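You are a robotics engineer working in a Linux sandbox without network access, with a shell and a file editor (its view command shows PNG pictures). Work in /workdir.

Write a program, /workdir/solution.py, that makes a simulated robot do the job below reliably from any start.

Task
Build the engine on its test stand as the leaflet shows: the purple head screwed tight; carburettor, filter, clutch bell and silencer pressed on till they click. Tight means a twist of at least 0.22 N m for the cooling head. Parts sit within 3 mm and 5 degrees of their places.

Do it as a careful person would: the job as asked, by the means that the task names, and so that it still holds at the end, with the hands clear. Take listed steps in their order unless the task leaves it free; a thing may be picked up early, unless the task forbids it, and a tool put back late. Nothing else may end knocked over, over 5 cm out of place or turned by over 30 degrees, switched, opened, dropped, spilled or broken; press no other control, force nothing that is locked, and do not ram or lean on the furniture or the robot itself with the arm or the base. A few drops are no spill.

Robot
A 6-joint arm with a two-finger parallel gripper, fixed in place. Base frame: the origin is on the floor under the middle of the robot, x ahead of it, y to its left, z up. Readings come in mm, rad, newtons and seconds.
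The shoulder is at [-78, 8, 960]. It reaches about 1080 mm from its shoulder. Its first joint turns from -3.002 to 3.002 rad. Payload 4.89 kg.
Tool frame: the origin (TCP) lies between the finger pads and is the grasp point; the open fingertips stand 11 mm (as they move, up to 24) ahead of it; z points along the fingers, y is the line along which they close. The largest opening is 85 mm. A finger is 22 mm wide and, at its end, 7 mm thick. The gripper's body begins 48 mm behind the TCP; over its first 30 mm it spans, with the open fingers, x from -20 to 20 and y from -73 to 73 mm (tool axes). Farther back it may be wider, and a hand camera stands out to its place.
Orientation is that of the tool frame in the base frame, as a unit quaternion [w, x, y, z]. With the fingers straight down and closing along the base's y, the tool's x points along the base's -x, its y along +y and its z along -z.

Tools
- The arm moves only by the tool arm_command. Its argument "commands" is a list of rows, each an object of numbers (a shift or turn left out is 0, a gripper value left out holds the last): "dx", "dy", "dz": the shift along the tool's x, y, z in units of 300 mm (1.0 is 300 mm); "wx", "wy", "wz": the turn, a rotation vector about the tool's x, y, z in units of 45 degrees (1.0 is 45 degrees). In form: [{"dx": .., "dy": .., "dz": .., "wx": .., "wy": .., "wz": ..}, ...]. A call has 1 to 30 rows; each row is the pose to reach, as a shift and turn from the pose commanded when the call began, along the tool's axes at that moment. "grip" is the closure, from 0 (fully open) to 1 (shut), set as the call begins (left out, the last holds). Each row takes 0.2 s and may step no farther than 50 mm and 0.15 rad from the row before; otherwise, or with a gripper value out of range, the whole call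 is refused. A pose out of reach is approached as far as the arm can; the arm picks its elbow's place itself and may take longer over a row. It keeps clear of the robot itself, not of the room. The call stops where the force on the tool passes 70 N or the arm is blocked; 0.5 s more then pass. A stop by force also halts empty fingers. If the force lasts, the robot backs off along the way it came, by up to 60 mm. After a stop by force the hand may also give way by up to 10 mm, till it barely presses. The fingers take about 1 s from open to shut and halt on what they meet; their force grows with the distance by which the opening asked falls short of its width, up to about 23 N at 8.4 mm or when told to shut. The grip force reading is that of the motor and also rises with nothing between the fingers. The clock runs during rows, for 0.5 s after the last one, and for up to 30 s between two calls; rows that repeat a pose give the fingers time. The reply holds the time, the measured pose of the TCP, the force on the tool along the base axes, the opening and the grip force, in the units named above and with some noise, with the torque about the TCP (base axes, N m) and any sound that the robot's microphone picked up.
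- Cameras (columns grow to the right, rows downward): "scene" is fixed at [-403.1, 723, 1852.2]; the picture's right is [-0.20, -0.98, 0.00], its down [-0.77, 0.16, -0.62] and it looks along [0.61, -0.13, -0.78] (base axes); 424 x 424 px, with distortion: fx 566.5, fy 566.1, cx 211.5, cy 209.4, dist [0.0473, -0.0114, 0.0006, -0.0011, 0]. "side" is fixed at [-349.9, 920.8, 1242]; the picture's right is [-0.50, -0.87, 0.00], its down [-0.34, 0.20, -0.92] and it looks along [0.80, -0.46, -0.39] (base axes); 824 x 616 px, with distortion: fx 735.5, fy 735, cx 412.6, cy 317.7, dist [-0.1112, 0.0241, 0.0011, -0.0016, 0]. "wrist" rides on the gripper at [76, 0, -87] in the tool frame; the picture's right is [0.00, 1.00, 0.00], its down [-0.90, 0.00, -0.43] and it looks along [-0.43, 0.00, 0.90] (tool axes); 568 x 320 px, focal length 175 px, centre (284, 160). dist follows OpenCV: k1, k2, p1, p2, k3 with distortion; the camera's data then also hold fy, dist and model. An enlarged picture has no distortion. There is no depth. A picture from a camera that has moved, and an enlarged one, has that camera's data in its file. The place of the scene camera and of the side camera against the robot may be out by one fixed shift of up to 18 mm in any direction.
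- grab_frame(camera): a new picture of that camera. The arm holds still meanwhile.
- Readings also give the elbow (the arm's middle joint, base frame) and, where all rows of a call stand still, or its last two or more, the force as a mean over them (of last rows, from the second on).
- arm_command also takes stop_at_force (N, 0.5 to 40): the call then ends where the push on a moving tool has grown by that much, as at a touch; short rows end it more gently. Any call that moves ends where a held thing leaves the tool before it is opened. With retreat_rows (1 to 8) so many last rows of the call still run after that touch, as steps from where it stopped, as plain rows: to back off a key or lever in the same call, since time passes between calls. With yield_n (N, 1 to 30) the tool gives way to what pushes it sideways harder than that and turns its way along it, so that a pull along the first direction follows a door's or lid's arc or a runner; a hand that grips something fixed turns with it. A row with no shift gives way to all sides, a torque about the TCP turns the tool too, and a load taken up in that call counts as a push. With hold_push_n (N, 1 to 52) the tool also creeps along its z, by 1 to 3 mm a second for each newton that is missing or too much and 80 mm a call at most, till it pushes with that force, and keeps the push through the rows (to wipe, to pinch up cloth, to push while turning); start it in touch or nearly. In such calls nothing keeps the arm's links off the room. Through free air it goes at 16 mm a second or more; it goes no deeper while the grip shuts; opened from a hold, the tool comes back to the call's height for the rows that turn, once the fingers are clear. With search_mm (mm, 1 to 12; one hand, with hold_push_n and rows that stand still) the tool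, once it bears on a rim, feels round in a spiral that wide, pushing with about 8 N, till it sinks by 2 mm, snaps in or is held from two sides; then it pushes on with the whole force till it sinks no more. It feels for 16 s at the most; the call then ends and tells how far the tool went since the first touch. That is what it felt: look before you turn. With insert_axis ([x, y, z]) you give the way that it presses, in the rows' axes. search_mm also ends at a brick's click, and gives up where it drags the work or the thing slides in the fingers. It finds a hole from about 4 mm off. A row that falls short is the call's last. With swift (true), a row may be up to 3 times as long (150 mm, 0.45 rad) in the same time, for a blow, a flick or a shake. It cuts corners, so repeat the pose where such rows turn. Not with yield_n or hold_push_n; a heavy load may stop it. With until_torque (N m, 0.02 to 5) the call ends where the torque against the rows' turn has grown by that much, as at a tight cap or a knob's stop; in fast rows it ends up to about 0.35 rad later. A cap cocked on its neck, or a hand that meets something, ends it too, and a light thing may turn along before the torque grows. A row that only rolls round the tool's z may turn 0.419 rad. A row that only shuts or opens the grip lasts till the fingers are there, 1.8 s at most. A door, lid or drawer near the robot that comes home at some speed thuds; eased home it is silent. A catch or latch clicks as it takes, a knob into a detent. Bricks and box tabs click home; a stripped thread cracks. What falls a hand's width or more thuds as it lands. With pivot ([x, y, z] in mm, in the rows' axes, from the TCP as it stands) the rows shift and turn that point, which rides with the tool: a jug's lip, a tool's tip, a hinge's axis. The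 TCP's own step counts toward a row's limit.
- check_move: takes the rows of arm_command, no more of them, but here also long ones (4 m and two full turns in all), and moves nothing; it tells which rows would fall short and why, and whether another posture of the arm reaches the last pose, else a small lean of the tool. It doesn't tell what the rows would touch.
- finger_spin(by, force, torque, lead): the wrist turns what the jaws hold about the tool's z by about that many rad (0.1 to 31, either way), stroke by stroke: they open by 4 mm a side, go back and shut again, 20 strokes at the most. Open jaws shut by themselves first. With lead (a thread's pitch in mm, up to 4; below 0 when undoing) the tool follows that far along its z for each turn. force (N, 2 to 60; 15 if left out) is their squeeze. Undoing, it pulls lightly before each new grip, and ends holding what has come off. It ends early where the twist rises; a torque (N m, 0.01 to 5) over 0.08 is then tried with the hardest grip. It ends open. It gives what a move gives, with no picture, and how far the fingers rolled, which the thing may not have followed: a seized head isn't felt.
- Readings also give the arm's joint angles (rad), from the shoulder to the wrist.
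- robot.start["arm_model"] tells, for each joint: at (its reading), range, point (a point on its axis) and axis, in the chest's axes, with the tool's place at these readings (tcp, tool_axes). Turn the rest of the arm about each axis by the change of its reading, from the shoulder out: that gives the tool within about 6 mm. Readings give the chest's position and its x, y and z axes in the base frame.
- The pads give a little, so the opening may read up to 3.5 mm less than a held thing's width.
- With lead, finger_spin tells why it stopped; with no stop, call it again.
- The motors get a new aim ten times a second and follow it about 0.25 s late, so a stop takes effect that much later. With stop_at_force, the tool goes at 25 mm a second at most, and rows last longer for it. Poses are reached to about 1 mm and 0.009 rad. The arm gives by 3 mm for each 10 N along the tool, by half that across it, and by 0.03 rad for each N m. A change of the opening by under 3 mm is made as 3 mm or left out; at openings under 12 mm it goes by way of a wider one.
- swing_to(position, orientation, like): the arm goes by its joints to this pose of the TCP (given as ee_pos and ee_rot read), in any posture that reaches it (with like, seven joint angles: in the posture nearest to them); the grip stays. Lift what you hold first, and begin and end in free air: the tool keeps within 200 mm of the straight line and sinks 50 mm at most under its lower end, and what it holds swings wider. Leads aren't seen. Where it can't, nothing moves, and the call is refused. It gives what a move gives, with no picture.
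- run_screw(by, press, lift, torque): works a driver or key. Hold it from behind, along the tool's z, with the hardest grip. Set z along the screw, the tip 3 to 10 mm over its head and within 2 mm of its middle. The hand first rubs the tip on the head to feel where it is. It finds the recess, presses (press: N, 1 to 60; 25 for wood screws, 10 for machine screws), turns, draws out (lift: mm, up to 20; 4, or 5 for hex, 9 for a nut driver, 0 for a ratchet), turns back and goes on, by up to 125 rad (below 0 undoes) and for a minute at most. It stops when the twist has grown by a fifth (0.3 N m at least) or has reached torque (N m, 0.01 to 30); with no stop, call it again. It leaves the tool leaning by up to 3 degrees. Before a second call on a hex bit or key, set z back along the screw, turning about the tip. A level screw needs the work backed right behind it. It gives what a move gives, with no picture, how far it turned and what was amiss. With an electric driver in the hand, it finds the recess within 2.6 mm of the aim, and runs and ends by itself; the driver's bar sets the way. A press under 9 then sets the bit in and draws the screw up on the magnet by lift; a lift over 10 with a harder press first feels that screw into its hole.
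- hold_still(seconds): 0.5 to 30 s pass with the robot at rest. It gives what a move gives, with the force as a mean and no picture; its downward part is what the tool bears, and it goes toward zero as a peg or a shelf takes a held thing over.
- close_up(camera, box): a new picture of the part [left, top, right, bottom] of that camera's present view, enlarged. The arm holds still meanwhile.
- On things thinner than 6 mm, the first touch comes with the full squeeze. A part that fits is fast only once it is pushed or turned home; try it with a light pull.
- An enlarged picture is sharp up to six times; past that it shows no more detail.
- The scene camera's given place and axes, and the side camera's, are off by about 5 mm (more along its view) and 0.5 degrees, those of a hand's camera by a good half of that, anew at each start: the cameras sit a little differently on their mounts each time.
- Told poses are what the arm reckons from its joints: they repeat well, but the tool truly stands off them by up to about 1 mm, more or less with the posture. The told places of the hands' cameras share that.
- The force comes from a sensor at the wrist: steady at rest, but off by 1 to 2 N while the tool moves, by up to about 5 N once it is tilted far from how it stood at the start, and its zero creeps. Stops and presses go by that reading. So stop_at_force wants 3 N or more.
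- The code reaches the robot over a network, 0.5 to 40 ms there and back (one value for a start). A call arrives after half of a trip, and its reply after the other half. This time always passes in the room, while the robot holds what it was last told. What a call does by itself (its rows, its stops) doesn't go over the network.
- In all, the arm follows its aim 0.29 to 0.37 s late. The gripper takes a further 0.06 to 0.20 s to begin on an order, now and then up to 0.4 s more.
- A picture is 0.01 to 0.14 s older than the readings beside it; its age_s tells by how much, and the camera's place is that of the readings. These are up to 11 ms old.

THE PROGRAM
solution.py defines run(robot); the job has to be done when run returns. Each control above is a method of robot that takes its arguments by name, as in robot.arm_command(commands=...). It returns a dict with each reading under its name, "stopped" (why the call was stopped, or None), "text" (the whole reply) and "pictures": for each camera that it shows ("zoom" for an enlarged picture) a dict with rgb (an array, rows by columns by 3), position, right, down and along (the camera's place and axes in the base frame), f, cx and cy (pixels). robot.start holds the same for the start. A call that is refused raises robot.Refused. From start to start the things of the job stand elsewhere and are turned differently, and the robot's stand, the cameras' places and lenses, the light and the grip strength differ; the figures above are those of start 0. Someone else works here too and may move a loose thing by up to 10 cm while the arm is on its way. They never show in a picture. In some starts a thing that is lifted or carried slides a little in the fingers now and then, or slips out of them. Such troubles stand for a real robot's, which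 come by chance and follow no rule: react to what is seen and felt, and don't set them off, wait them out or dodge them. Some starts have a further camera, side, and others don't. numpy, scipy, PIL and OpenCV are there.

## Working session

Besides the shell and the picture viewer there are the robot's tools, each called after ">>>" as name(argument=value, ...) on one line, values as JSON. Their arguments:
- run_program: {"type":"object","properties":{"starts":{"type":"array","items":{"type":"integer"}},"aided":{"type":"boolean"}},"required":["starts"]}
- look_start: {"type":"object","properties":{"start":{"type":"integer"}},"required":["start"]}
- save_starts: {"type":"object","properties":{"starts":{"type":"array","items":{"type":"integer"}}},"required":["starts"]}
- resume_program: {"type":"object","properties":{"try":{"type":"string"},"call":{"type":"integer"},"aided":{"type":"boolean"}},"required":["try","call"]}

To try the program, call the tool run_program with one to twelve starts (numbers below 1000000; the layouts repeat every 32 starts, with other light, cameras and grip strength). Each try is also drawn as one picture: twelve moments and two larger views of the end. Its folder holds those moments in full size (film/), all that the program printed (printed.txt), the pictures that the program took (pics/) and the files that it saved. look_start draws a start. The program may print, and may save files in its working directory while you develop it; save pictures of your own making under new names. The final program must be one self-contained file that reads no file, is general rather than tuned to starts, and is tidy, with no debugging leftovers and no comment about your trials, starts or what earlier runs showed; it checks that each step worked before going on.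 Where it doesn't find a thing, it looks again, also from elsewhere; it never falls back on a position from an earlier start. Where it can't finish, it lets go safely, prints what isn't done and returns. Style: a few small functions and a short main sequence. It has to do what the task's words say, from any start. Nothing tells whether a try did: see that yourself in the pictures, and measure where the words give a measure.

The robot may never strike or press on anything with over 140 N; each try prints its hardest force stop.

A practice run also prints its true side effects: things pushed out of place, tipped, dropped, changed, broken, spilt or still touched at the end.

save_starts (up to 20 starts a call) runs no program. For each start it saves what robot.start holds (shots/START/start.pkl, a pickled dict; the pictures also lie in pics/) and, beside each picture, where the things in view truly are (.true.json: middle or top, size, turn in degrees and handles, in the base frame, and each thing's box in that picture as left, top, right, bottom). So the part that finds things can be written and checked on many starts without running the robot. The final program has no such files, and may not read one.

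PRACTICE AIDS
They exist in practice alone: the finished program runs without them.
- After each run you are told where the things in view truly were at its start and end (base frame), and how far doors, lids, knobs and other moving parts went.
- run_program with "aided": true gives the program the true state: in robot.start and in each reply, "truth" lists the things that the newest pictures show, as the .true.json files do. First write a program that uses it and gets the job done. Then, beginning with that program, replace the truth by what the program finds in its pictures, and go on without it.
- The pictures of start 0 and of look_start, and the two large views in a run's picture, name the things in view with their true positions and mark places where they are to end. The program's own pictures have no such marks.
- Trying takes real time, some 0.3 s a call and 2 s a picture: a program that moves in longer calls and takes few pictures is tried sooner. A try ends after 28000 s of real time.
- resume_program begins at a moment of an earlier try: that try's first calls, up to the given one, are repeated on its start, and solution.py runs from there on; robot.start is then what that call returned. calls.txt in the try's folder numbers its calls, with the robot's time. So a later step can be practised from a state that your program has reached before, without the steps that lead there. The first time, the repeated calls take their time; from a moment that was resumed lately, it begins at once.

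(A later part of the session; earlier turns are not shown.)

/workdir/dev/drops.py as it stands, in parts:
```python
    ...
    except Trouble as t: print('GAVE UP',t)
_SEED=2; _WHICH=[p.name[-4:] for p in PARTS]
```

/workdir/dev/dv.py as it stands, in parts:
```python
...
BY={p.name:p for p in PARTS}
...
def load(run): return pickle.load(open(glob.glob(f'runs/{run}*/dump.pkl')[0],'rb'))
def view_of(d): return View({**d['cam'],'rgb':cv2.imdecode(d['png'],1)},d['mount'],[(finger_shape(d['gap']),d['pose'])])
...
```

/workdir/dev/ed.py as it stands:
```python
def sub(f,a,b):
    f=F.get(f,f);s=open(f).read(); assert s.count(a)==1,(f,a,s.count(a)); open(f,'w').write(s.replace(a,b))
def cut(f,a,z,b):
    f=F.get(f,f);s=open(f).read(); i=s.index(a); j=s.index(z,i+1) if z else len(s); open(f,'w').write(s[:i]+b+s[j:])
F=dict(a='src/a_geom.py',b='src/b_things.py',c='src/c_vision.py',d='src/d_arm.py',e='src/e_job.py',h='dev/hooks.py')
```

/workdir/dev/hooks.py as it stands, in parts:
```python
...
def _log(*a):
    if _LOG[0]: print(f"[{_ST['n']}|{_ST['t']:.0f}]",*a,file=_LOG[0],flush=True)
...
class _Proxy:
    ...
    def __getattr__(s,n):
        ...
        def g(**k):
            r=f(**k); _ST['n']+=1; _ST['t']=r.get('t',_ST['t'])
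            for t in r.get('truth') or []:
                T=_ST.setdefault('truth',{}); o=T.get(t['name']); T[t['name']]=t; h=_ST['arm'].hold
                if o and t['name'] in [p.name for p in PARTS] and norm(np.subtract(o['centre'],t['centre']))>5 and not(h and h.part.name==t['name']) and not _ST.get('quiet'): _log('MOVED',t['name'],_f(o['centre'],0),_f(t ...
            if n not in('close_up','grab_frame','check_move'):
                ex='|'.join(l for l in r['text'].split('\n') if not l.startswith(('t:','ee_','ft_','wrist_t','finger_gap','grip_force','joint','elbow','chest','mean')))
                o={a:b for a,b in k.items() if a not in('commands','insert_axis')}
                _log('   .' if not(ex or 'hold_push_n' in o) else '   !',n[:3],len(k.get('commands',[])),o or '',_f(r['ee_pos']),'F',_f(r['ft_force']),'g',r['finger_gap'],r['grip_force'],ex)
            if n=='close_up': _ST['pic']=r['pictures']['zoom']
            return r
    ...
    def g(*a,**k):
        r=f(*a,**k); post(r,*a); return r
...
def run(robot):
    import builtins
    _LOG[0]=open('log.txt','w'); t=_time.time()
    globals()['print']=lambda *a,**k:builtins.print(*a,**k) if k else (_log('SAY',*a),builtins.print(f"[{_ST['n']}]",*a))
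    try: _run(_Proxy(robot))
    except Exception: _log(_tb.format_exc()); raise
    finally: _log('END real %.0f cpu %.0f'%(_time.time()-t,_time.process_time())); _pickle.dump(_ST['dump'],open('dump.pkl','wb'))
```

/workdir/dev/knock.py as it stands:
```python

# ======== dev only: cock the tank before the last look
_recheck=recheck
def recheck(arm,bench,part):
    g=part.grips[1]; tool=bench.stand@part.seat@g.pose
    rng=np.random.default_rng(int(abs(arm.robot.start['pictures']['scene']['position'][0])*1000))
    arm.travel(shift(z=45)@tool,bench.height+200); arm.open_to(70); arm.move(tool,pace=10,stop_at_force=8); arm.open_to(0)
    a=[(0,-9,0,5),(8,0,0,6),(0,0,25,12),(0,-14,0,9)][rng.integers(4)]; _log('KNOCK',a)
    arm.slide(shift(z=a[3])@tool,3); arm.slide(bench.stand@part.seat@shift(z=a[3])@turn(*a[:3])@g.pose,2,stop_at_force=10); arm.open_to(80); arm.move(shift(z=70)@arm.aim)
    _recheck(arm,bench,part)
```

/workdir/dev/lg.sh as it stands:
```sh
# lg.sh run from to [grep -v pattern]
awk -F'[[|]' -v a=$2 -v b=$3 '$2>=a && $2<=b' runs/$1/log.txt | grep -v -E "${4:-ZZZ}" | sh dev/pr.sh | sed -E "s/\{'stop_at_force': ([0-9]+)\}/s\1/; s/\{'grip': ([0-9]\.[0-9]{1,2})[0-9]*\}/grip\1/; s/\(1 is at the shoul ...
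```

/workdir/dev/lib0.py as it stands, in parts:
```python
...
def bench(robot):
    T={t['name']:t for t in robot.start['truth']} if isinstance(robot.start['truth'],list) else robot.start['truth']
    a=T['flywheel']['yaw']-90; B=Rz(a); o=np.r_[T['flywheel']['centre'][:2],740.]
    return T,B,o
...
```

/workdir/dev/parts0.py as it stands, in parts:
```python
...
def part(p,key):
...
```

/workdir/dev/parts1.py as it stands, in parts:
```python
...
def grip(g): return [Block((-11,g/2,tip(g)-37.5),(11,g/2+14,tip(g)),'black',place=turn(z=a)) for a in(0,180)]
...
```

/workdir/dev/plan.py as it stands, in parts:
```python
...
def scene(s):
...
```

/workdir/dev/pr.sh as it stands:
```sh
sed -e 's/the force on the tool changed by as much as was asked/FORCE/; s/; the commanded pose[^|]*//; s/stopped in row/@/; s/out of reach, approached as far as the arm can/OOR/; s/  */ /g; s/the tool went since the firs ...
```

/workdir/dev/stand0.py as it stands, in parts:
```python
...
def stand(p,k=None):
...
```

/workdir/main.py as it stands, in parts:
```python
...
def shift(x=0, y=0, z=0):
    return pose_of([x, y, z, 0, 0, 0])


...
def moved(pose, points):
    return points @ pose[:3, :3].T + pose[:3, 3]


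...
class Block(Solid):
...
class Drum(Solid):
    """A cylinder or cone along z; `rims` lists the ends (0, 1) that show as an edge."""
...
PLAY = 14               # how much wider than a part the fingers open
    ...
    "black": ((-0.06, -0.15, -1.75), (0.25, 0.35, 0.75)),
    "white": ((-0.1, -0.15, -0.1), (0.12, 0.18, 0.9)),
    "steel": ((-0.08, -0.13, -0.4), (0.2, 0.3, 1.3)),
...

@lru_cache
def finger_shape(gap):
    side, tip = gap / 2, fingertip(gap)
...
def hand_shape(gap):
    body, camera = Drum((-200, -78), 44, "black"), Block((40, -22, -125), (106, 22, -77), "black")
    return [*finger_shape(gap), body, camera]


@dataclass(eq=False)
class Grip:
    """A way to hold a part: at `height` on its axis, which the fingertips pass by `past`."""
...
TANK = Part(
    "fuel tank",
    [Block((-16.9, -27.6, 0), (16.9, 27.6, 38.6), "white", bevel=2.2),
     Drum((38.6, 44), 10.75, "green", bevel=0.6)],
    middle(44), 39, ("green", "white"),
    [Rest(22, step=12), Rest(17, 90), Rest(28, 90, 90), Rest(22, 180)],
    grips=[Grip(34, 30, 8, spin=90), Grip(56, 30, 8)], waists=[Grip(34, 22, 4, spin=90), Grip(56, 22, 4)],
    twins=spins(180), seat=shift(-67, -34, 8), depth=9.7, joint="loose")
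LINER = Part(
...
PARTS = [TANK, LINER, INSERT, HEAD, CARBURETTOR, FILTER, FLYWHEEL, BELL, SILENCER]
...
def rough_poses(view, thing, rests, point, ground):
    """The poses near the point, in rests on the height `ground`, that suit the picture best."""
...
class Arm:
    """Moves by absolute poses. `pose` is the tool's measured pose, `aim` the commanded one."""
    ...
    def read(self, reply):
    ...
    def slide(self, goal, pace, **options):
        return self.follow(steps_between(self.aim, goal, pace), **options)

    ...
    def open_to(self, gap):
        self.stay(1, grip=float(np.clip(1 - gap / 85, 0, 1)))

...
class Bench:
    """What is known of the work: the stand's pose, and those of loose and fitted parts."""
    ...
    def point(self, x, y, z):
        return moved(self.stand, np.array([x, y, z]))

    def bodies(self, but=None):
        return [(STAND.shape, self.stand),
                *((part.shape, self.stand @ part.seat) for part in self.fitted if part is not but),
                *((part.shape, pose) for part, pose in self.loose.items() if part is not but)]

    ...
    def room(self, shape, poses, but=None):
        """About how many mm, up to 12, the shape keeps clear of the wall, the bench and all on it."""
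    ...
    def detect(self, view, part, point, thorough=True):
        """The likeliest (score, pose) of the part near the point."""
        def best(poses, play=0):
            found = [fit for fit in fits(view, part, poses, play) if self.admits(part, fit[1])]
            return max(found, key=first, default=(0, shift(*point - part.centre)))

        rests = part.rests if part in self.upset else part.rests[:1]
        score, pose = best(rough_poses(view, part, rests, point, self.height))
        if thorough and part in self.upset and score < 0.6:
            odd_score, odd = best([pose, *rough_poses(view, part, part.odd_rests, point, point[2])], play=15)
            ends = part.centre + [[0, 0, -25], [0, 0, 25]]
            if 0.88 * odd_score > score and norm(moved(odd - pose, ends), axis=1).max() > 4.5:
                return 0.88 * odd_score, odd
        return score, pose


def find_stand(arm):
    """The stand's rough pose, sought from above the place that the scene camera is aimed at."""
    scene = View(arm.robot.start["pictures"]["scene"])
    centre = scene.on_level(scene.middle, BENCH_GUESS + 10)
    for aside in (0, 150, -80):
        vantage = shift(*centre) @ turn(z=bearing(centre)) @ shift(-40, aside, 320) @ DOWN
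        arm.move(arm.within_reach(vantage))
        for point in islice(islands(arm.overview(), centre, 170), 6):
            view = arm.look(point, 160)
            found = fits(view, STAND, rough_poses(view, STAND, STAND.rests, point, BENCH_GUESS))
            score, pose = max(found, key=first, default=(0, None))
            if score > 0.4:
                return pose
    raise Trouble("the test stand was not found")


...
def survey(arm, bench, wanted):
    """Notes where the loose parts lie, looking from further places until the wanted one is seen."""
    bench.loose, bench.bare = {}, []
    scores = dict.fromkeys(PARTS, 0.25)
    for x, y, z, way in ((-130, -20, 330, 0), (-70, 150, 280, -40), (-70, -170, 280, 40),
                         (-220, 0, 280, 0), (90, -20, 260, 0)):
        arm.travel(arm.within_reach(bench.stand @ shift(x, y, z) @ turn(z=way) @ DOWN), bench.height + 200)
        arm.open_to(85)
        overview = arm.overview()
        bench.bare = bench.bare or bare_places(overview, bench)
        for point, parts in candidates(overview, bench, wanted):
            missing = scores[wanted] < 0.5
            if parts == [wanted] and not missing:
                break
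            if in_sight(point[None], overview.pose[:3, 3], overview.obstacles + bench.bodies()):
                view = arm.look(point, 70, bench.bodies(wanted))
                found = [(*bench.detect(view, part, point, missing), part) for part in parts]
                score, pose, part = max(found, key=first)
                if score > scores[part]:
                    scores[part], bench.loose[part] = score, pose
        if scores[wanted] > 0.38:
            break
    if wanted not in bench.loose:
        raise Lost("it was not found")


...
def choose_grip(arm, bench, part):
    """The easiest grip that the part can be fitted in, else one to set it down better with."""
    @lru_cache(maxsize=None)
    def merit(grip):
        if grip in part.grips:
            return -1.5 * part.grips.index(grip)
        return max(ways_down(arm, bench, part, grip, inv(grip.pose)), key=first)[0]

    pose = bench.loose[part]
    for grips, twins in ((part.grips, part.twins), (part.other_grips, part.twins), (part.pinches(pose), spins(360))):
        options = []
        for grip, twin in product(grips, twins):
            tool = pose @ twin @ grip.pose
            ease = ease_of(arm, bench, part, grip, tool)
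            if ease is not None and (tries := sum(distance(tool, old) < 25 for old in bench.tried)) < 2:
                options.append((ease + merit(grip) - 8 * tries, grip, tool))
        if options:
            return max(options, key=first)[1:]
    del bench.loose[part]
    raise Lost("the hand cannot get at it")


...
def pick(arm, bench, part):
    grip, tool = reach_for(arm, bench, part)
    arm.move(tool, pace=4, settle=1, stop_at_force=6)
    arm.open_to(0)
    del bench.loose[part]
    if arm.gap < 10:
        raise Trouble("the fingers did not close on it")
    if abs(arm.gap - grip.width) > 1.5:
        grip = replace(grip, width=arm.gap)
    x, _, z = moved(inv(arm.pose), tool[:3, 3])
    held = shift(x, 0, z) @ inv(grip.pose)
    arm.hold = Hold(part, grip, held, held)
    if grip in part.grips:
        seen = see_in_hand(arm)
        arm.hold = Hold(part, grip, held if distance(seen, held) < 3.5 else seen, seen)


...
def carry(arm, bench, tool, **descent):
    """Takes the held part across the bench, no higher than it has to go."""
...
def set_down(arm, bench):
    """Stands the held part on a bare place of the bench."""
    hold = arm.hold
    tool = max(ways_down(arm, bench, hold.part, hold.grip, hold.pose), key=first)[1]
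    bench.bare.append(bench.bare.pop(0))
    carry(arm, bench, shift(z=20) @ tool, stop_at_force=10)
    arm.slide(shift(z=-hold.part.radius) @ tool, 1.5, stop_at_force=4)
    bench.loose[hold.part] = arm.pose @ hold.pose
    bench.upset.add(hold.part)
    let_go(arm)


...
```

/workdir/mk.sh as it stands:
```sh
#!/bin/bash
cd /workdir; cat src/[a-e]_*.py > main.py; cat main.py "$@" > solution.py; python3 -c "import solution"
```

View /workdir/v/m3.png

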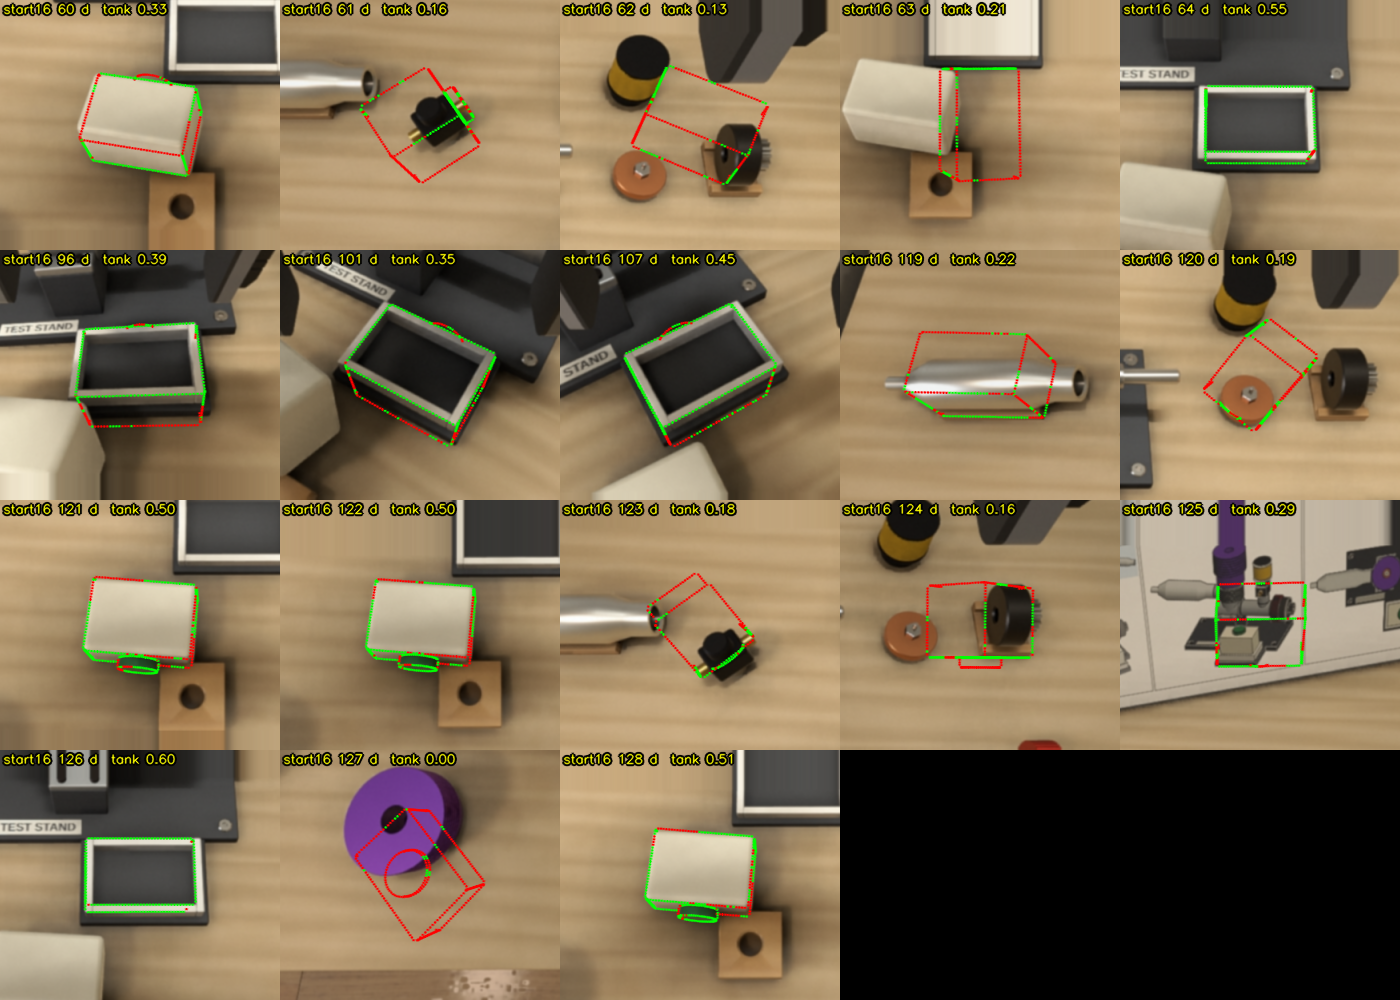

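```bash
cd /workdir && export OMP_NUM_THREADS=1 && N=8 sh dev/lg.sh 019_start16 434 441; grep -E "SAY|DROP|MOVED|PICK|detect2" runs/019_start14/log.txt | grep -E "carb" | cut -c1-150 | head -24; N=8 sh dev/lg.sh 019_start14 685 689;  grep -E "SAY|DROP|MOVED|PICK|detect2" runs/019_start9/log.txt | grep -E "bell" | cut -c1-150 | head; grep -h END runs/019*/log.txt
```

```text
[434|4418] . arm 1 grip0.49 (412.8 653.8 1069.3) F (1.4 0.3 0.8) g 42.3 0.0 
[435|4419] . arm 1 (412.8 653.8 1069.3) F (1.4 0.8 0.7) g 42.3 0.1 
[436|4423] . arm 15 (745.0 373.2 930.1) F (-0.4 -0.4 0.3) g 42.3 0.1 
[437|4428] . arm 5 s10 (744.7 373.7 818.5) F (0.7 0.1 1.6) g 42.3 0.0 
[438|4428] detect2 glow plug insert 0.28 (-89.8 -468.2 10.5) ax (0.00 0.00 1.00) yaw 90.0 true (0.2 0.8 1.3)
[439|4437] . arm 13 s6 (744.7 374.4 773.5) F (0.3 0.0 1.3) g 42.3 0.0 
[440|4438] MOVED glow plug insert (759 366 751) (766 362 750)
[440|4438] . arm 1 grip1.0 (744.5 374.4 773.2) F (0.4 -0.6 0.9) g 0.0 26.7 
[343|1096] PICK carburettor gap 13.6 post (284 -4) fit spin 0 lean 0 roll -0
[344|1098] DROP carburettor (-205 -127 70)
[348|1103] SAY The carburettor: it slipped out of the fingers.
[358|1110]   detect2 carburettor 0.35 (-222.6 -161.1 11.4) ax (0.35 -0.67 -0.65) yaw 116.7 true (-0.2 -0.2 3.6)
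[427|2061]   detect2 carburettor 0.24 (-46.2 13.9 19.1) ax (0.83 -0.36 -0.42) yaw 93.8 true (-1.1 -248.6 -4.1)
[441|2453]   detect2 carburettor 0.20 (28.6 -35.1 17.7) ax (0.00 0.00 -1.00) yaw -134.7 true (-88.7 -266.9 -2.7)
[450|2734]   detect2 carburettor 0.64 (-221.8 -160.9 13.8) ax (0.44 -0.65 -0.62) yaw 96.9 true (-0.6 -0.9 1.2)
[455|2761]   detect2 carburettor 0.66 (-221.5 -161.2 13.8) ax (0.44 -0.63 -0.64) yaw 98.7 true (-0.9 -0.8 1.2)
[457|2784] PICK carburettor gap 17.8 post (330 79) other spin 90 lean 150 roll -13
[469|2816]   detect2 carburettor 0.73 (-221.8 78.1 17.7) ax (-0.00 -0.00 -1.00) yaw 85.0 true (-0.6 -0.8 0.3)
[471|2824] PICK carburettor gap 33.9 post (164 -31) other spin 0 lean -135 roll -0
[483|2856]   detect2 carburettor 0.57 (-189.7 110.3 8.9) ax (0.05 1.00 0.00) yaw -3.0 true (0.5 -0.3 0.1)
[485|2876] PICK carburettor gap 33.9 post (52 22) other spin 0 lean -45 roll -0
[501|2907]   detect2 carburettor 0.72 (-191.1 76.2 17.7) ax (-0.00 -0.00 1.00) yaw -5.3 true (0.3 -0.2 0.3)
[502|2914] MOVED carburettor (409 573 758) (399 667 749)
[503|2916] SAY The carburettor: the fingers did not close on it.
[512|2923]   detect2 carburettor 0.62 (-130.9 150.6 8.9) ax (0.36 -0.93 -0.00) yaw -158.9 true (0.4 -1.4 0.1)
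[519|2962]   detect2 carburettor 0.59 (-131.2 150.1 8.9) ax (0.36 -0.93 0.00) yaw -158.9 true (0.3 -0.8 0.1)
[521|2984] PICK carburettor gap 33.9 post (258 65) other spin 0 lean 60 roll -0
[538|3021]   detect2 carburettor 0.67 (-221.8 76.8 17.7) ax (-0.00 0.00 1.00) yaw -94.9 true (-0.5 0.1 0.3)
[541|3030] PICK carburettor gap 13.6 post (284 -52) fit spin 0 lean 0 roll -0
[685|3486] . arm 11 (729.1 639.9 930.6) F (1.2 -0.5 0.1) g 47.9 0.1 
[686|3492] . arm 5 s10 (733.1 643.4 815.4) F (1.5 -0.7 0.7) g 47.9 0.0 
[687|3492] detect2 clutch bell 0.54 (97.4 -96.7 16.8) ax (0.62 -0.79 0.00) yaw -141.9 true (0.2 -0.9 0.2)
[688|3504] ! arm 13 s6 (738.1 647.5 780.3) F (1.8 -0.8 -0.4) g 47.9 0.0 @ 12: FORCE
[688|3504] SAY The clutch bell: NOTGET.
[689|3504] . arm 1 grip0.43 (737.3 647.6 780.4) F (1.6 -0.3 0.3) g 47.9 0.0 
[256|745] PICK clutch bell gap 33.6 post (55 109) fit spin 0 lean 75 roll 0
[257|747] DROP clutch bell (15 -200 71)
[261|752] SAY The clutch bell: it slipped out of the fingers.
[268|760]   detect2 clutch bell 0.59 (16.8 -170.7 11.0) ax (-0.00 0.00 1.00) yaw 90.0 true (-1.7 -1.1 2.4)
[276|793]   detect2 clutch bell 0.32 (18.0 -169.9 11.0) ax (-0.00 0.00 1.00) yaw 90.0 true (-1.9 -2.5 2.4)
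[276|793] SAY The clutch bell: it is no longer where it was seen.
[283|808]   detect2 clutch bell 0.60 (16.4 -170.6 11.0) ax (0.00 0.00 1.00) yaw 90.0 true (-1.4 -0.9 2.4)
[290|837]   detect2 clutch bell 0.61 (15.2 -169.8 12.6) ax (-0.07 0.04 1.00) yaw 89.9 true (0.1 -0.7 0.8)
[292|850] PICK clutch bell gap 34.0 post (175 56) other spin 0 lean -35 roll -5
[305|881]   detect2 clutch bell 0.70 (-218.6 79.1 16.8) ax (0.02 1.00 0.00) yaw -1.1 true (-0.6 0.2 0.6)
[768|3674] END real 4972 cpu 2706
[1172|8627] END real 12029 cpu 8052
[629|2035] END real 2464 cpu 961
[360|988] END real 1195 cpu 368
```

```bash
cd /workdir && export OMP_NUM_THREADS=1 && python3 - <<'E'
exec(open('dev/ed.py').read())
sub('b','"white": ((-0.1, -0.15, -0.1), (0.12, 0.18, 0.9))','"white": ((-0.09, -0.14, 0.05), (0.12, 0.18, 0.6))')
E
./mk.sh; cat > dev/t5.py <<'E'
from dv import *
import time
T=[];F=[];t0=time.time()
for run in sorted(sum((glob.glob(f'runs/{a}_*') for a in sys.argv[1:]),[])):
    seen=set()
    for d in load(run[5:]):
        if d['kind']!='detect' or d['rests']!=2 or not d.get('true') or 'stand' not in d: continue
        P=BY[d['part']];c=moved(d['res'][1],P.centre);err=norm(c-d['true']['centre'])
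        odd=not any(abs(c[2]-d['stand'][2,3]-r.height)<.05 for r in P.rests)
        key=(P.name,tuple((d['point']/20).round()),tuple((d['pose'][:3,3]/30).round()))
        if key in seen or not odd or d['res'][0]==0: continue
        seen.add(key)
        if err>14 and (len(seen)%5 or time.time()-t0>400): continue
        v=view_of(d);b=Bench();b.stand=d['stand'];b.fitted=[BY[n] for n in d['fitted']];b.loose={BY[n]:p for n,p in d['loose'].items()};b.upset={P}
        v.obstacles+=b.bodies(P);s=b.detect(v,P,d['point'],False)[0]
        (T if err<=14 else F).append(f"{s:.2f}>{d['res'][0]:.2f}{P.name[-4:]}")
print('true',*sorted(T));print('false',*sorted(F))
E
python3 dev/t5.py 015 019
```

```text
true 0.07>0.53sert 0.09>0.48sert 0.09>0.51sert 0.12>0.55sert 0.13>0.62sert 0.14>0.55sert 0.18>0.51lter 0.18>0.54ttor 0.19>0.64ttor 0.20>0.39bell 0.21>0.57bell 0.24>0.34tank 0.25>0.32ttor 0.25>0.33tank 0.26>0.29iner 0.26>0.34bell 0.26>0.38bell 0.27>0.31iner 0.28>0.37bell 0.28>0.40bell 0.28>0.60iner 0.29>0.35ttor 0.29>0.59head 0.30>0.55lter 0.31>0.33iner 0.31>0.56lter 0.32>0.53lter 0.32>0.54head 0.32>0.61bell 0.34>0.34bell 0.34>0.38iner 0.34>0.47bell 0.35>0.45ncer 0.39>0.58iner 0.39>0.59bell 0.40>0.43sert 0.41>0.52iner 0.45>0.54ncer 0.45>0.55bell 0.45>0.60sert 0.47>0.48tank 0.49>0.61sert 0.50>0.50tank 0.50>0.53iner 0.51>0.58ncer 0.54>0.55tank 0.57>0.58ncer
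false 0.00>0.00ttor 0.00>0.01ttor 0.00>0.02lter 0.00>0.02sert 0.00>0.02ttor 0.00>0.02ttor 0.00>0.03lter 0.00>0.03lter 0.00>0.04iner 0.00>0.04lter 0.00>0.04ttor 0.00>0.05head 0.00>0.05lter 0.00>0.05sert 0.00>0.07bell 0.00>0.07bell 0.00>0.07bell 0.00>0.07heel 0.00>0.07iner 0.00>0.07sert 0.00>0.08heel 0.00>0.08iner 0.00>0.08iner 0.00>0.09heel 0.00>0.09iner 0.00>0.09iner 0.00>0.09sert 0.00>0.10iner 0.00>0.10sert 0.00>0.12sert 0.00>0.13iner 0.00>0.17bell 0.03>0.09lter 0.04>0.11tank 0.04>0.13ttor 0.05>0.12ttor 0.06>0.10lter 0.06>0.13bell 0.07>0.13tank 0.07>0.15ttor 0.07>0.16bell 0.07>0.34lter 0.08>0.09ttor 0.08>0.34lter 0.08>0.37lter 0.09>0.13lter 0.09>0.18lter 0.10>0.22lter 0.11>0.04tank 0.11>0.15ttor 0.12>0.24lter 0.12>0.44ttor 0.13>0.15ttor 0.13>0.16tank 0.13>0.18tank 0.14>0.17ttor 0.16>0.20heel 0.17>0.18tank 0.17>0.19ttor 0.17>0.28tank 0.18>0.23ttor 0.20>0.38tank 0.21>0.22tank 0.22>0.51tank 0.25>0.36tank 0.27>0.29tank 0.28>0.39tank
```

```bash
cd /workdir && export OMP_NUM_THREADS=1 && python3 - <<'E'
exec(open('dev/ed.py').read())
sub('b','''    body, camera = Drum((-200, -78), 44, "black"), Block((40, -22, -125), (106, 22, -77), "black")
    return [*finger_shape(gap), body, camera]''','''    body, fittings = Drum((-200, -78), 44, "black"), Block((-62, -26, -130), (106, 26, -77), "black")
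    return [*finger_shape(gap), body, fittings]''')
sub('b','''    grips=[Grip(34, 30, 8, spin=90), Grip(56, 30, 8)], waists=[Grip(34, 22, 4, spin=90), Grip(56, 22, 4)],
''','''    grips=[Grip(34, 30, 8, spin=90), Grip(56, 30, 8), Grip(56, 30, 8, lean=-25)],
    waists=[Grip(34, 22, 4, spin=90), Grip(56, 22, 4)],
''')
cut('e','        rests = part.rests if part in self.upset','def find_stand','''        if part not in self.upset:
            return best(rough_poses(view, part, part.rests[:1], point, self.height))
        seats = [self.stand @ part.seat @ shift(z=z) for z in (0, part.depth)]
        score, pose = best(rough_poses(view, part, part.rests, point, self.height)
                           + [seat for seat in seats if norm(moved(seat, part.centre) - point) < 30])
        if thorough and 0.1 < score < 0.6:
            odd_score, odd = best([pose, *rough_poses(view, part, part.odd_rests, point, point[2])], play=15)
            ends = part.centre + [[0, 0, -25], [0, 0, 25]]
            if 0.88 * odd_score > score:
                return 0.88 * odd_score, odd if norm(moved(odd - pose, ends), axis=1).max() > 4.5 else pose
        return score, pose


''')
sub('e','''                if score > scores[part]:
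''','''                tries = sum(norm(tool[:3, 3] - moved(pose, part.centre)) < 35 for tool in bench.tried)
                if tries > 1:
                    score = min(score, 0.38 - 0.01 * tries)
                if score > scores[part]:
''')
sub('e','''    if arm.gap < 10:
''','''    if arm.gap < 10:
        arm.open_to(grip.width + PLAY)
''')
sub('e','''    carry(arm, bench, shift(z=20) @ tool, stop_at_force=10)
    arm.slide(shift(z=-hold.part.radius) @ tool, 1.5, stop_at_force=4)
''','''    carry(arm, bench, shift(z=hold.part.radius) @ tool, stop_at_force=10)
    arm.slide(shift(z=-hold.part.radius) @ tool, 1.5, stop_at_force=4)
''')
sub('e','''        if grip in part.grips:
            return -1.5 * part.grips.index(grip)
''','''        if grip in part.grips:
            cramped = not bench.room(hand_shape(grip.width)[-2:], [bench.stand @ part.seat @ grip.pose], part)
            return -1.5 * part.grips.index(grip) - 30 * cramped
''')
E
./mk.sh; cat > dev/t6.py <<'E'
from plan import *
class R: start=pickle.load(open('shots/1/start.pkl','rb'))
arm=Arm(R)
b,T=scene(9);b.loose={}
for i,P in enumerate(PARTS+[TANK]):
    b.fitted=PARTS[:i] if i<9 else PARTS[1:]
    print(P.name,[(b.room(hand_shape(g.width+PLAY),[b.stand@P.seat@g.pose],P),b.room(hand_shape(g.width)[-2:],[b.stand@P.seat@g.pose],P)) for g in P.grips])
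# the hand in the start picture
st=pickle.load(open('shots/0/start.pkl','rb')) if glob.glob('shots/0/start.pkl') else R.start
E
python3 dev/t6.py; timeout 500 python3 dev/plan.py | cut -c1-220 | head -40
```

```text
fuel tank [(0, 12), (12, 12), (8, 12)]
cylinder liner [(4, 12)]
glow plug insert [(4, 12)]
cooling head [(12, 12)]
carburettor [(8, 12), (1, 12), (1, 12)]
air filter [(12, 12)]
flywheel [(8, 12)]
clutch bell [(1, 12)]
silencer [(12, 12)]
fuel tank [(0, 4), (0, 0), (8, 12)]
1 |  tank[83. 21.] w56 l10 p[   9. -159.] r0 room1 0s | encer[-20. 233.] w27.3 l90 p[  22. -112.] r10 room12 0s
4 | liner[ 66. -73.] w28.5 l-10 p[26.  4.] r0 room12 2s | ilter[  6. 122.] w29.3 l-5 p[28.  7.] r0 room12 3s | encer[-20. 233.] w27.3 l90 p[  16. -105.] r5 room12 0s
6 | liner[ 83. 148.] w28.5 l-15 p[23.  6.] r0 room12 2s | ettor[ 84. 259.] w33.8 l-25 p[ 14. -20.] r0 room12 2s
8 | liner[ 61. 102.] w28.5 l-10 p[34. -7.] r0 room12 2s
9 | liner[78. 78.] w28.5 l-10 p[24. -5.] r0 room12 2s
10 | liner[ 85. -64.] w28.5 l-10 p[40.  4.] r0 room12 3s | nsert[ 105. -199.] w28.7 l-10 p[26. -3.] r0 room12 5s |  head[ 59. 199.] w51.3 l-15 p[28.  3.] r0 room12 2s
11 |  tank[  50. -295.] w56 l-5 p[24. 46.] r0 room12 1s |  head[78. 65.] w51.3 l-10 p[35. -1.] r0 room12 2s | ilter[  86. -153.] w29.3 l-10 p[37. -2.] r0 room12 2s
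12 |  head[111. 179.] w51.3 l-10 p[27.  3.] r0 room12 3s
13 | liner[ 76. 146.] w28.5 l-5 p[19.  3.] r0 room12 3s | nsert[128.  79.] w28.7 l-10 p[18. -8.] r0 room12 4s | ettor[-107. -322.] w33.8 l-5 p[247.  17.] r0 room12 4s
14 | liner[ 73. -17.] w28.5 l-5 p[29.  4.] r0 room12 2s
16 | encer[-20. 233.] w27.3 l90 p[  22. -112.] r10 room12 0s
17 | nsert[85. 98.] w28.7 l-10 p[33.  0.] r0 room12 7s
25 |  head[ 67. 147.] w51.3 l-10 p[40. -3.] r0 room12 3s
26 |  head[ 61. 151.] w51.3 l-10 p[22.  6.] r0 room12 3s | ilter[  -5. -334.] w29.3 l-5 p[ 83. -23.] r0 room12 3s
29 | liner[120. 120.] w28.5 l-35 p[30.  8.] r0 room12 2s | nsert[  53. -146.] w28.7 l-5 p[ 12. -53.] r0 room12 8s | encer[-20. 233.] w27.3 l90 p[  16. -105.] r5 room12 0s
31 | ettor[-88.  23.] w13.6 l0 p[192. -83.] r0 room4 0s
```

```bash
cd /workdir && export OMP_NUM_THREADS=1 && python3 - <<'E'
exec(open('dev/ed.py').read())
cut('b','@lru_cache\ndef hand_shape','@dataclass(eq=False)\nclass Grip','''HAND_BODY = [Drum((-200, -78), 44, "black"), Block((-62, -26, -130), (106, 26, -77), "black")]


def hand_shape(gap):
    return finger_shape(gap) + HAND_BODY


''')
sub('e','''            cramped = not bench.room(hand_shape(grip.width)[-2:], [bench.stand @ part.seat @ grip.pose], part)
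            return -1.5 * part.grips.index(grip) - 30 * cramped
''','''            return -1.5 * part.grips.index(grip)
''')
sub('e','''    for grips, twins in ((part.grips, part.twins), (part.other_grips''','''    fitting = [grip for grip in part.grips if bench.room(HAND_BODY, [bench.stand @ part.seat @ grip.pose], part) > 4]
    for grips, twins in ((fitting, part.twins), (part.other_grips''')
sub('h',"r=f(**k); _ST['n']+=1;","r=f(**k); assert _time.time()-_ST.setdefault('t0',_time.time())<3000,'dev cutoff'; _ST['n']+=1;")
sub('h',"except Exception: _log(_tb.format_exc()); raise","except Exception: _log(_tb.format_exc()); print('CRASH',_tb.format_exc()[-300:])")
E
sed -i 's/^_SEED=2;/_SEED=3;/; s/^_RATE=.*/_RATE=[0.4,0.0]/' dev/drops.py; sed -i 's/    g=part.grips\[1\];/    if part not in bench.fitted: return\n    g=part.grips[2];/' dev/knock.py; ./mk.sh dev/hooks.py dev/drops.py dev/knock.py
```

```text
(no output)
```

>>> run_program(starts=[21,22,23,24], aided=true)

```text
start 21: the program ran to its end; ended at 2568 s after 652 calls; force stops 0; side effects: none; picture: runs/020_start21/film.png
truly, at the start (base frame, mm): cylinder liner middle [488.0, 630.0, 755.0], turned 75.0 degrees; glow plug insert middle [639.0, 428.0, 751.0], turned 23.0 degrees; flywheel middle [644.0, 353.0, 763.0], turned 135.0 degrees; fuel tank middle [414.0, 499.0, 762.0], turned -165.0 degrees; cooling head middle [349.0, 586.0, 764.0], turned -118.0 degrees; carburettor middle [676.0, 559.0, 758.0], turned 176.0 degrees; air filter middle [529.0, 342.0, 758.0], turned 71.0 degrees; silencer middle [384.0, 698.0, 757.0], turned -45.0 degrees; clutch bell middle [715.0, 416.0, 760.0], turned 135.0 degrees; rod eye middle [42.0, 785.0, 765.0], turned -45.0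 degrees; spring retainer middle [95.0, 824.0, 754.0], turned -45.0 degrees
truly, at the end (base frame, mm): cylinder liner middle [563.0, 548.0, 827.0], turned 45.0 degrees; glow plug insert middle [562.0, 549.0, 848.0], turned 114.0 degrees; flywheel middle [618.0, 492.0, 790.0], turned -135.0 degrees; fuel tank middle [539.0, 476.0, 770.0], turned -45.0 degrees; cooling head middle [562.0, 548.0, 857.0], turned -136.0 degrees; carburettor middle [600.0, 510.0, 822.0], turned 135.0 degrees; air filter middle [600.0, 510.0, 848.0], turned -14.0 degrees; silencer middle [384.0, 698.0, 757.0], turned -45.0 degrees; clutch bell middle [634.0, 477.0, 790.0], turned 65.0 degrees
[137] The carburettor: it slipped out of the fingers.
[210] The air filter: it is no longer where it was seen.
[238] The air filter: it slipped out of the fingers.
[340] The clutch bell: it slipped out of the fingers.
[425] The clutch bell: it does not stay in one place.
[473] The clutch bell: it does not go home.
[476] The clutch bell: it is caught.
[504] The clutch bell: it is no longer where it was seen.
[537] The clutch bell: it is caught.
[565] The clutch bell: it is no longer where it was seen.
[593] The clutch bell: it is no longer where it was seen.
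[651] CRASH ~~~~~~~^^^^^^^^^^^^^^^^^^^^^^^^^
  File "solution.py", line 1280, in g
    r=f(**k); assert _time.time()-_ST.setdefault('t0',_time.time())<3000,'dev cutoff'; _ST['n']+=1; _ST['t']=r.get('t',_ST['t'])
                     ^^^^^^^^^^^^^^^^^^^^^^^^^^^^^^^^^^^^^^^^^^^^^^^^^^^
AssertionError: dev cutoff

start 22: the program ran to its end; ended at 630 s after 258 calls; force stops 0; side effects: none; picture: runs/020_start22/film.png
truly, at the start (base frame, mm): cylinder liner middle [219.0, 733.0, 755.0], turned 2.0 degrees; glow plug insert middle [211.0, 567.0, 751.0], turned 43.0 degrees; flywheel middle [538.0, 459.0, 763.0], turned 135.0 degrees; fuel tank middle [409.0, 479.0, 762.0], turned -30.0 degrees; cooling head middle [354.0, 735.0, 764.0], turned -122.0 degrees; carburettor middle [131.0, 651.0, 758.0], turned -54.0 degrees; air filter middle [253.0, 641.0, 758.0], turned 104.0 degrees; silencer middle [278.0, 804.0, 757.0], turned -45.0 degrees; clutch bell middle [609.0, 523.0, 760.0], turned 135.0 degrees
truly, at the end (base frame, mm): cylinder liner middle [456.0, 654.0, 827.0], turned -15.0 degrees; glow plug insert middle [456.0, 653.0, 848.0], turned 29.0 degrees; flywheel middle [511.0, 600.0, 790.0], turned 45.0 degrees; fuel tank middle [432.0, 583.0, 770.0], turned 135.0 degrees; cooling head middle [456.0, 654.0, 857.0], turned 162.0 degrees; carburettor middle [494.0, 616.0, 822.0], turned -45.0 degrees; air filter middle [494.0, 616.0, 848.0], turned 180.0 degrees; silencer middle [400.0, 710.0, 816.0], turned -136.0 degrees; clutch bell middle [523.0, 587.0, 790.0], turned 45.0 degrees; engine leaflet middle [690.0, 755.0, 873.0], turned -45.0 degrees
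truly, parts that move: top desk cabinet drawer slides from 0 (shut) to 315 (open) mm: 0 at the start, 0 to 0 on the way, 0 at the end

start 23: the program ran to its end; ended at 2437 s after 527 calls; force stops 0; side effects: none; picture: runs/020_start23/film.png
truly, at the start (base frame, mm): cylinder liner middle [455.0, 397.0, 755.0], turned 161.0 degrees; glow plug insert middle [225.0, 833.0, 751.0], turned 135.0 degrees; flywheel middle [573.0, 494.0, 763.0], turned 135.0 degrees; fuel tank middle [633.0, 439.0, 762.0], turned 92.0 degrees; cooling head middle [249.0, 637.0, 764.0], turned -152.0 degrees; carburettor middle [372.0, 511.0, 758.0], turned 117.0 degrees; air filter middle [377.0, 737.0, 758.0], turned -152.0 degrees; silencer middle [313.0, 839.0, 757.0], turned -45.0 degrees; clutch bell middle [644.0, 558.0, 760.0], turned 135.0 degrees
truly, at the end (base frame, mm): cylinder liner middle [491.0, 689.0, 827.0], turned 126.0 degrees; glow plug insert middle [491.0, 689.0, 848.0], turned 105.0 degrees; flywheel middle [546.0, 635.0, 790.0], turned -135.0 degrees; fuel tank middle [466.0, 627.0, 775.0], turned -47.0 degrees; cooling head middle [491.0, 689.0, 857.0], turned 168.0 degrees; carburettor middle [530.0, 651.0, 822.0], turned 135.0 degrees; air filter middle [530.0, 651.0, 848.0], turned -74.0 degrees; silencer middle [435.0, 746.0, 816.0], turned 45.0 degrees; clutch bell middle [558.0, 623.0, 790.0], turned 46.0 degrees; engine leaflet middle [675.0, 863.0, 873.0], turned -33.0 degrees
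truly, parts that move: top desk cabinet drawer slides from 0 (shut) to 315 (open) mm: 0 at the start, 0 to 0 on the way, 0 at the end
[75] The cylinder liner: it slipped out of the fingers.
[174] The cooling head: it slipped out of the fingers.
[249] The air filter: it slipped out of the fingers.
[293] The flywheel: it slipped out of the fingers.
[379] The silencer: it slipped out of the fingers.
[451] The fuel tank: it slipped out of the fingers.
[466] The fuel tank: it is no longer where it was seen.
[526] CRASH ~~~~~~~^^^^^^^^^^^^^^^^^^^^^^^^^
  File "solution.py", line 1280, in g
    r=f(**k); assert _time.time()-_ST.setdefault('t0',_time.time())<3000,'dev cutoff'; _ST['n']+=1; _ST['t']=r.get('t',_ST['t'])
                     ^^^^^^^^^^^^^^^^^^^^^^^^^^^^^^^^^^^^^^^^^^^^^^^^^^^
AssertionError: dev cutoff

start 24: the program ran to its end; ended at 1569 s after 585 calls; force stops 0; side effects: none; picture: runs/020_start24/film.png
truly, at the start (base frame, mm): cylinder liner middle [351.0, 848.0, 755.0], turned -144.0 degrees; glow plug insert middle [184.0, 634.0, 751.0], turned -91.0 degrees; flywheel middle [573.0, 424.0, 763.0], turned 135.0 degrees; fuel tank middle [542.0, 316.0, 762.0], turned 41.0 degrees; cooling head middle [553.0, 674.0, 764.0], turned 96.0 degrees; carburettor middle [370.0, 629.0, 758.0], turned 125.0 degrees; air filter middle [295.0, 637.0, 758.0], turned 170.0 degrees; silencer middle [313.0, 769.0, 757.0], turned -45.0 degrees; clutch bell middle [644.0, 487.0, 760.0], turned 135.0 degrees
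truly, at the end (base frame, mm): cylinder liner middle [492.0, 619.0, 827.0], turned 6.0 degrees; glow plug insert middle [491.0, 619.0, 848.0], turned -106.0 degrees; flywheel middle [546.0, 564.0, 790.0], turned -135.0 degrees; fuel tank middle [468.0, 547.0, 770.0], turned 135.0 degrees; cooling head middle [491.0, 619.0, 857.0], turned 66.0 degrees; carburettor middle [530.0, 581.0, 822.0], turned 135.0 degrees; air filter middle [530.0, 581.0, 848.0], turned -129.0 degrees; silencer middle [435.0, 675.0, 816.0], turned 47.0 degrees; clutch bell middle [558.0, 552.0, 790.0], turned -136.0 degrees; engine leaflet middle [653.0, 787.0, 873.0], turned -45.0 degrees
[76] The cylinder liner: it slipped out of the fingers.
[194] The carburettor: it is no longer where it was seen.
[255] The carburettor: it slipped out of the fingers.
[351] The air filter: it slipped out of the fingers.
```

```bash
cd /workdir; grep -E "SAY|DROP|MOVED|PICK|detect2|HOLD| IN " runs/020_start21/log.txt | grep -E "bell" | cut -c1-140 | head -36; for s in 22 23 24; do echo == $s; sed -n '/KNOCK/,$p' runs/020_start$s/log.txt | grep -E "KNOCK|SAY|DROP|MOVED|PICK|detect2|HOLD| IN |SEAT" | cut -c1-140 | head -14; done
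```

```text
[333|912]  HOLD0 clutch bell (-0.4 -0.2 -0.1 0.0 -0.2 0.0) 0.94 gap 33.6 true (-0.2 -0.1 -0.7)
[333|912] PICK clutch bell gap 33.6 post (130 118) fit spin 0 lean 75 roll 0
[336|915] DROP clutch bell (-0 -123 61)
[340|921] SAY The clutch bell: it slipped out of the fingers.
[353|930]   detect2 clutch bell 0.37 (-14.3 -94.8 46.7) ax (0.25 -0.28 0.93) yaw -160.6 true (15.2 5.5 -30.1)
[355|930]   detect2 clutch bell 0.21 (5.8 -53.3 20.4) ax (-0.62 -0.62 -0.47) yaw 135.3 true (30.5 -38.1 -3.8)
[356|930]   detect2 clutch bell 0.24 (-32.2 18.2 20.8) ax (-0.65 -0.64 -0.40) yaw 135.0 true (107.9 -61.7 -4.2)
[357|930]   detect2 clutch bell 0.23 (1.4 -92.6 16.8) ax (-0.86 -0.51 0.00) yaw 120.8 true (5.7 -7.2 -0.2)
[363|930]   detect2 clutch bell 0.26 (-11.9 -88.7 19.8) ax (-0.41 -0.91 -0.00) yaw 156.1 true (17.8 -0.6 -3.2)
[377|1063]   detect2 clutch bell 0.25 (-34.2 25.6 19.8) ax (-0.73 -0.69 -0.00) yaw 133.2 true (114.5 -65.5 -3.2)
[378|1063]   detect2 clutch bell 0.22 (-7.6 -82.2 21.8) ax (-0.36 -0.81 0.47) yaw 157.1 true (19.4 -8.2 -5.2)
[380|1063]   detect2 clutch bell 0.24 (-36.0 25.8 19.8) ax (-0.85 -0.53 0.00) yaw 122.2 true (115.9 -64.3 -3.2)
[383|1063]   detect2 clutch bell 0.30 (-41.6 12.7 22.0) ax (-0.68 -0.68 -0.28) yaw 135.3 true (110.6 -51.2 -5.4)
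[393|1198]   detect2 clutch bell 0.43 (0.4 -101.5 11.0) ax (0.00 -0.00 1.00) yaw 90.0 true (0.1 -0.2 5.6)
[394|1198]   detect2 clutch bell 0.22 (2.3 -46.5 18.6) ax (-0.66 -0.67 -0.35) yaw 135.6 true (37.7 -40.5 -2.1)
[395|1198]   detect2 clutch bell 0.54 (-0.2 -102.2 16.9) ax (0.22 -0.20 0.95) yaw -108.9 true (0.1 0.7 -0.3)
[400|1263]   detect2 clutch bell 0.47 (0.2 -102.7 16.6) ax (0.21 -0.21 0.95) yaw -161.1 true (-0.6 0.7 -0.0)
[402|1280] PICK clutch bell gap 34.0 post (99 -39) other spin 0 lean 40 roll 1
[409|1301] MOVED clutch bell (330 481 760) (330 479 754)
[415|1316]   detect2 clutch bell 0.48 (-215.0 113.2 12.1) ax (0.06 0.24 -0.97) yaw 90.5 true (0.2 3.6 2.4)
[420|1343]   detect2 clutch bell 0.59 (-212.6 116.2 12.5) ax (0.06 0.63 -0.77) yaw -1.2 true (0.7 -0.3 2.1)
[425|1364]   detect2 clutch bell 0.43 (-216.5 112.5 19.2) ax (-0.06 -0.65 0.76) yaw 178.7 true (0.8 5.1 -4.6)
[425|1364] SAY The clutch bell: it does not stay in one place.
[430|1380]   detect2 clutch bell 0.43 (-216.5 112.6 19.4) ax (-0.06 -0.65 0.76) yaw 178.7 true (0.8 5.1 -4.8)
[433|1392]  HOLD0 clutch bell (0.6 0.1 -0.1 0.0 -1.6 0.1) 0.78 gap 33.6 true (-6.9 -0.1 1.1)
[433|1392] PICK clutch bell gap 33.6 post (236 26) fit spin 0 lean 75 roll -0
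[438|1402]  HOLD clutch bell (0.5 -0.3 0.0 0.0 -0.3 0.1) 0.79 gap 33.6 true (-6.7 0.1 1.4)
[443|1411]  IN clutch bell True (-0.0 -0.1 7.1 0.0 0.3 -0.1)
[448|1419]  HOLD clutch bell (9.1 -0.2 -1.0 -0.0 0.7 -0.2) 0.76 gap 33.6 true (1.7 0.1 0.2)
[458|1451]  IN clutch bell True (-0.1 0.3 7.3 0.1 1.0 -4.2)
[463|1459]  HOLD clutch bell (0.6 0.1 -0.3 -0.0 0.5 -0.1) 0.80 gap 33.6 true (-7.5 -0.1 1.0)
[469|1468]  IN clutch bell True (-0.1 -0.5 7.0 -0.4 -0.9 -0.2)
[473|1476] SAY The clutch bell: it does not go home.
[476|1481] SAY The clutch bell: it is caught.
[482|1489]   detect2 clutch bell 0.39 (10.4 -105.7 32.5) ax (-0.72 0.69 0.08) yaw 46.1 true (-10.0 -4.3 18.1)
[489|1489]   detect2 clutch bell 0.50 (3.9 -102.9 43.4) ax (-0.70 0.71 0.10) yaw 44.3 true (-3.3 -1.7 7.2)
== 22
[248|614] KNOCK (0, -9, 0, 5)
[251|618] MOVED fuel tank (431 580 775) (432 583 770)
[257|624]  SEATED fuel tank True (-0.2 0.1 -0.3 -0.3 -0.7 -0.3) 0.69 true (-1.4 0.9 -0.4)
== 23
[418|1087] KNOCK (8, 0, 0, 6)
[419|1088] MOVED fuel tank (468 618 770) (468 618 776)
[427|1097]  SEATED fuel tank False (-0.0 -0.0 1.6 -0.1 -0.2 -3.5) 0.27 true (-0.2 -3.2 5.0)
[434|1105]   detect2 fuel tank 0.24 (199.3 -95.2 26.6) ax (0.02 -0.10 -1.00) yaw 129.4 true (-229.4 -147.7 8.4)
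[437|1105]   detect2 fuel tank 0.65 (-67.9 -36.6 35.3) ax (0.11 -0.12 0.99) yaw 135.2 true (0.9 0.1 -0.3)
[442|1204]   detect2 fuel tank 0.52 (-68.8 -36.9 34.8) ax (0.12 -0.11 0.99) yaw 135.0 true (1.3 0.9 0.2)
[445|1239]  HOLD0 fuel tank (-0.0 -0.1 0.6 0.0 -0.4 -0.1) 0.65 gap 56.0 true (-1.2 -0.3 1.3)
[445|1239] PICK fuel tank gap 56.0 post (294 -2) fit spin 0 lean -25 roll 9
[447|1243] DROP fuel tank (-69 -37 88)
[451|1248] SAY The fuel tank: it slipped out of the fingers.
[458|1254]   detect2 fuel tank 0.22 (43.5 -193.1 18.3) ax (-0.60 -0.63 -0.50) yaw -10.3 true (-192.5 42.8 16.7)
[459|1254]   detect2 fuel tank 0.24 (199.3 -95.5 26.4) ax (0.02 -0.10 -0.99) yaw -50.6 true (-233.6 -136.5 8.6)
[461|1254]   detect2 fuel tank 0.54 (-57.5 -25.0 42.4) ax (0.20 0.27 -0.94) yaw -45.8 true (-2.2 -4.4 -7.4)
[466|1355]   detect2 fuel tank 0.33 (-69.9 -28.3 38.9) ax (0.70 0.71 -0.01) yaw -44.5 true (4.2 6.7 -3.9)
== 24
[535|1344] KNOCK (0, 0, 25, 12)
[536|1345] MOVED fuel tank (468 547 770) (468 547 781)
[544|1355]  SEATED fuel tank False (0.0 -0.0 4.0 0.1 0.1 -0.2) 0.23 true (0.3 -1.5 9.7)
[553|1362]   detect2 fuel tank 0.30 (178.1 -83.8 14.5) ax (0.31 0.22 -0.93) yaw -142.5 true (-207.4 -138.8 25.2)
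[556|1362]   detect2 fuel tank 0.33 (158.6 -179.2 22.2) ax (0.82 -0.17 -0.55) yaw -135.3 true (-261.0 -57.4 17.5)
[557|1362]   detect2 fuel tank 0.54 (-67.2 -35.0 40.5) ax (0.00 -0.01 1.00) yaw -20.1 true (0.7 -0.0 -0.8)
[562|1496]   detect2 fuel tank 0.29 (-64.6 -34.5 38.4) ax (0.37 0.91 -0.19) yaw -22.0 true (-0.9 -2.2 1.3)
[565|1532]  HOLD0 fuel tank (-0.9 0.2 1.4 -0.0 0.7 0.1) 0.61 gap 55.9 true (-0.1 -0.4 1.0)
[565|1532] PICK fuel tank gap 55.9 post (346 30) fit spin 0 lean -25 roll 0
[570|1537]  HOLD fuel tank (-0.2 -0.1 0.1 -0.0 0.3 0.1) 0.60 gap 55.9 true (0.1 0.0 1.3)
[577|1558]  IN fuel tank True (-1.4 -0.2 0.5 0.2 -0.3 -0.2)
[584|1564]  SEATED fuel tank True (-0.0 -0.1 -0.4 0.4 -0.2 -0.9) 0.57 true (-0.4 -0.8 -0.3)
```

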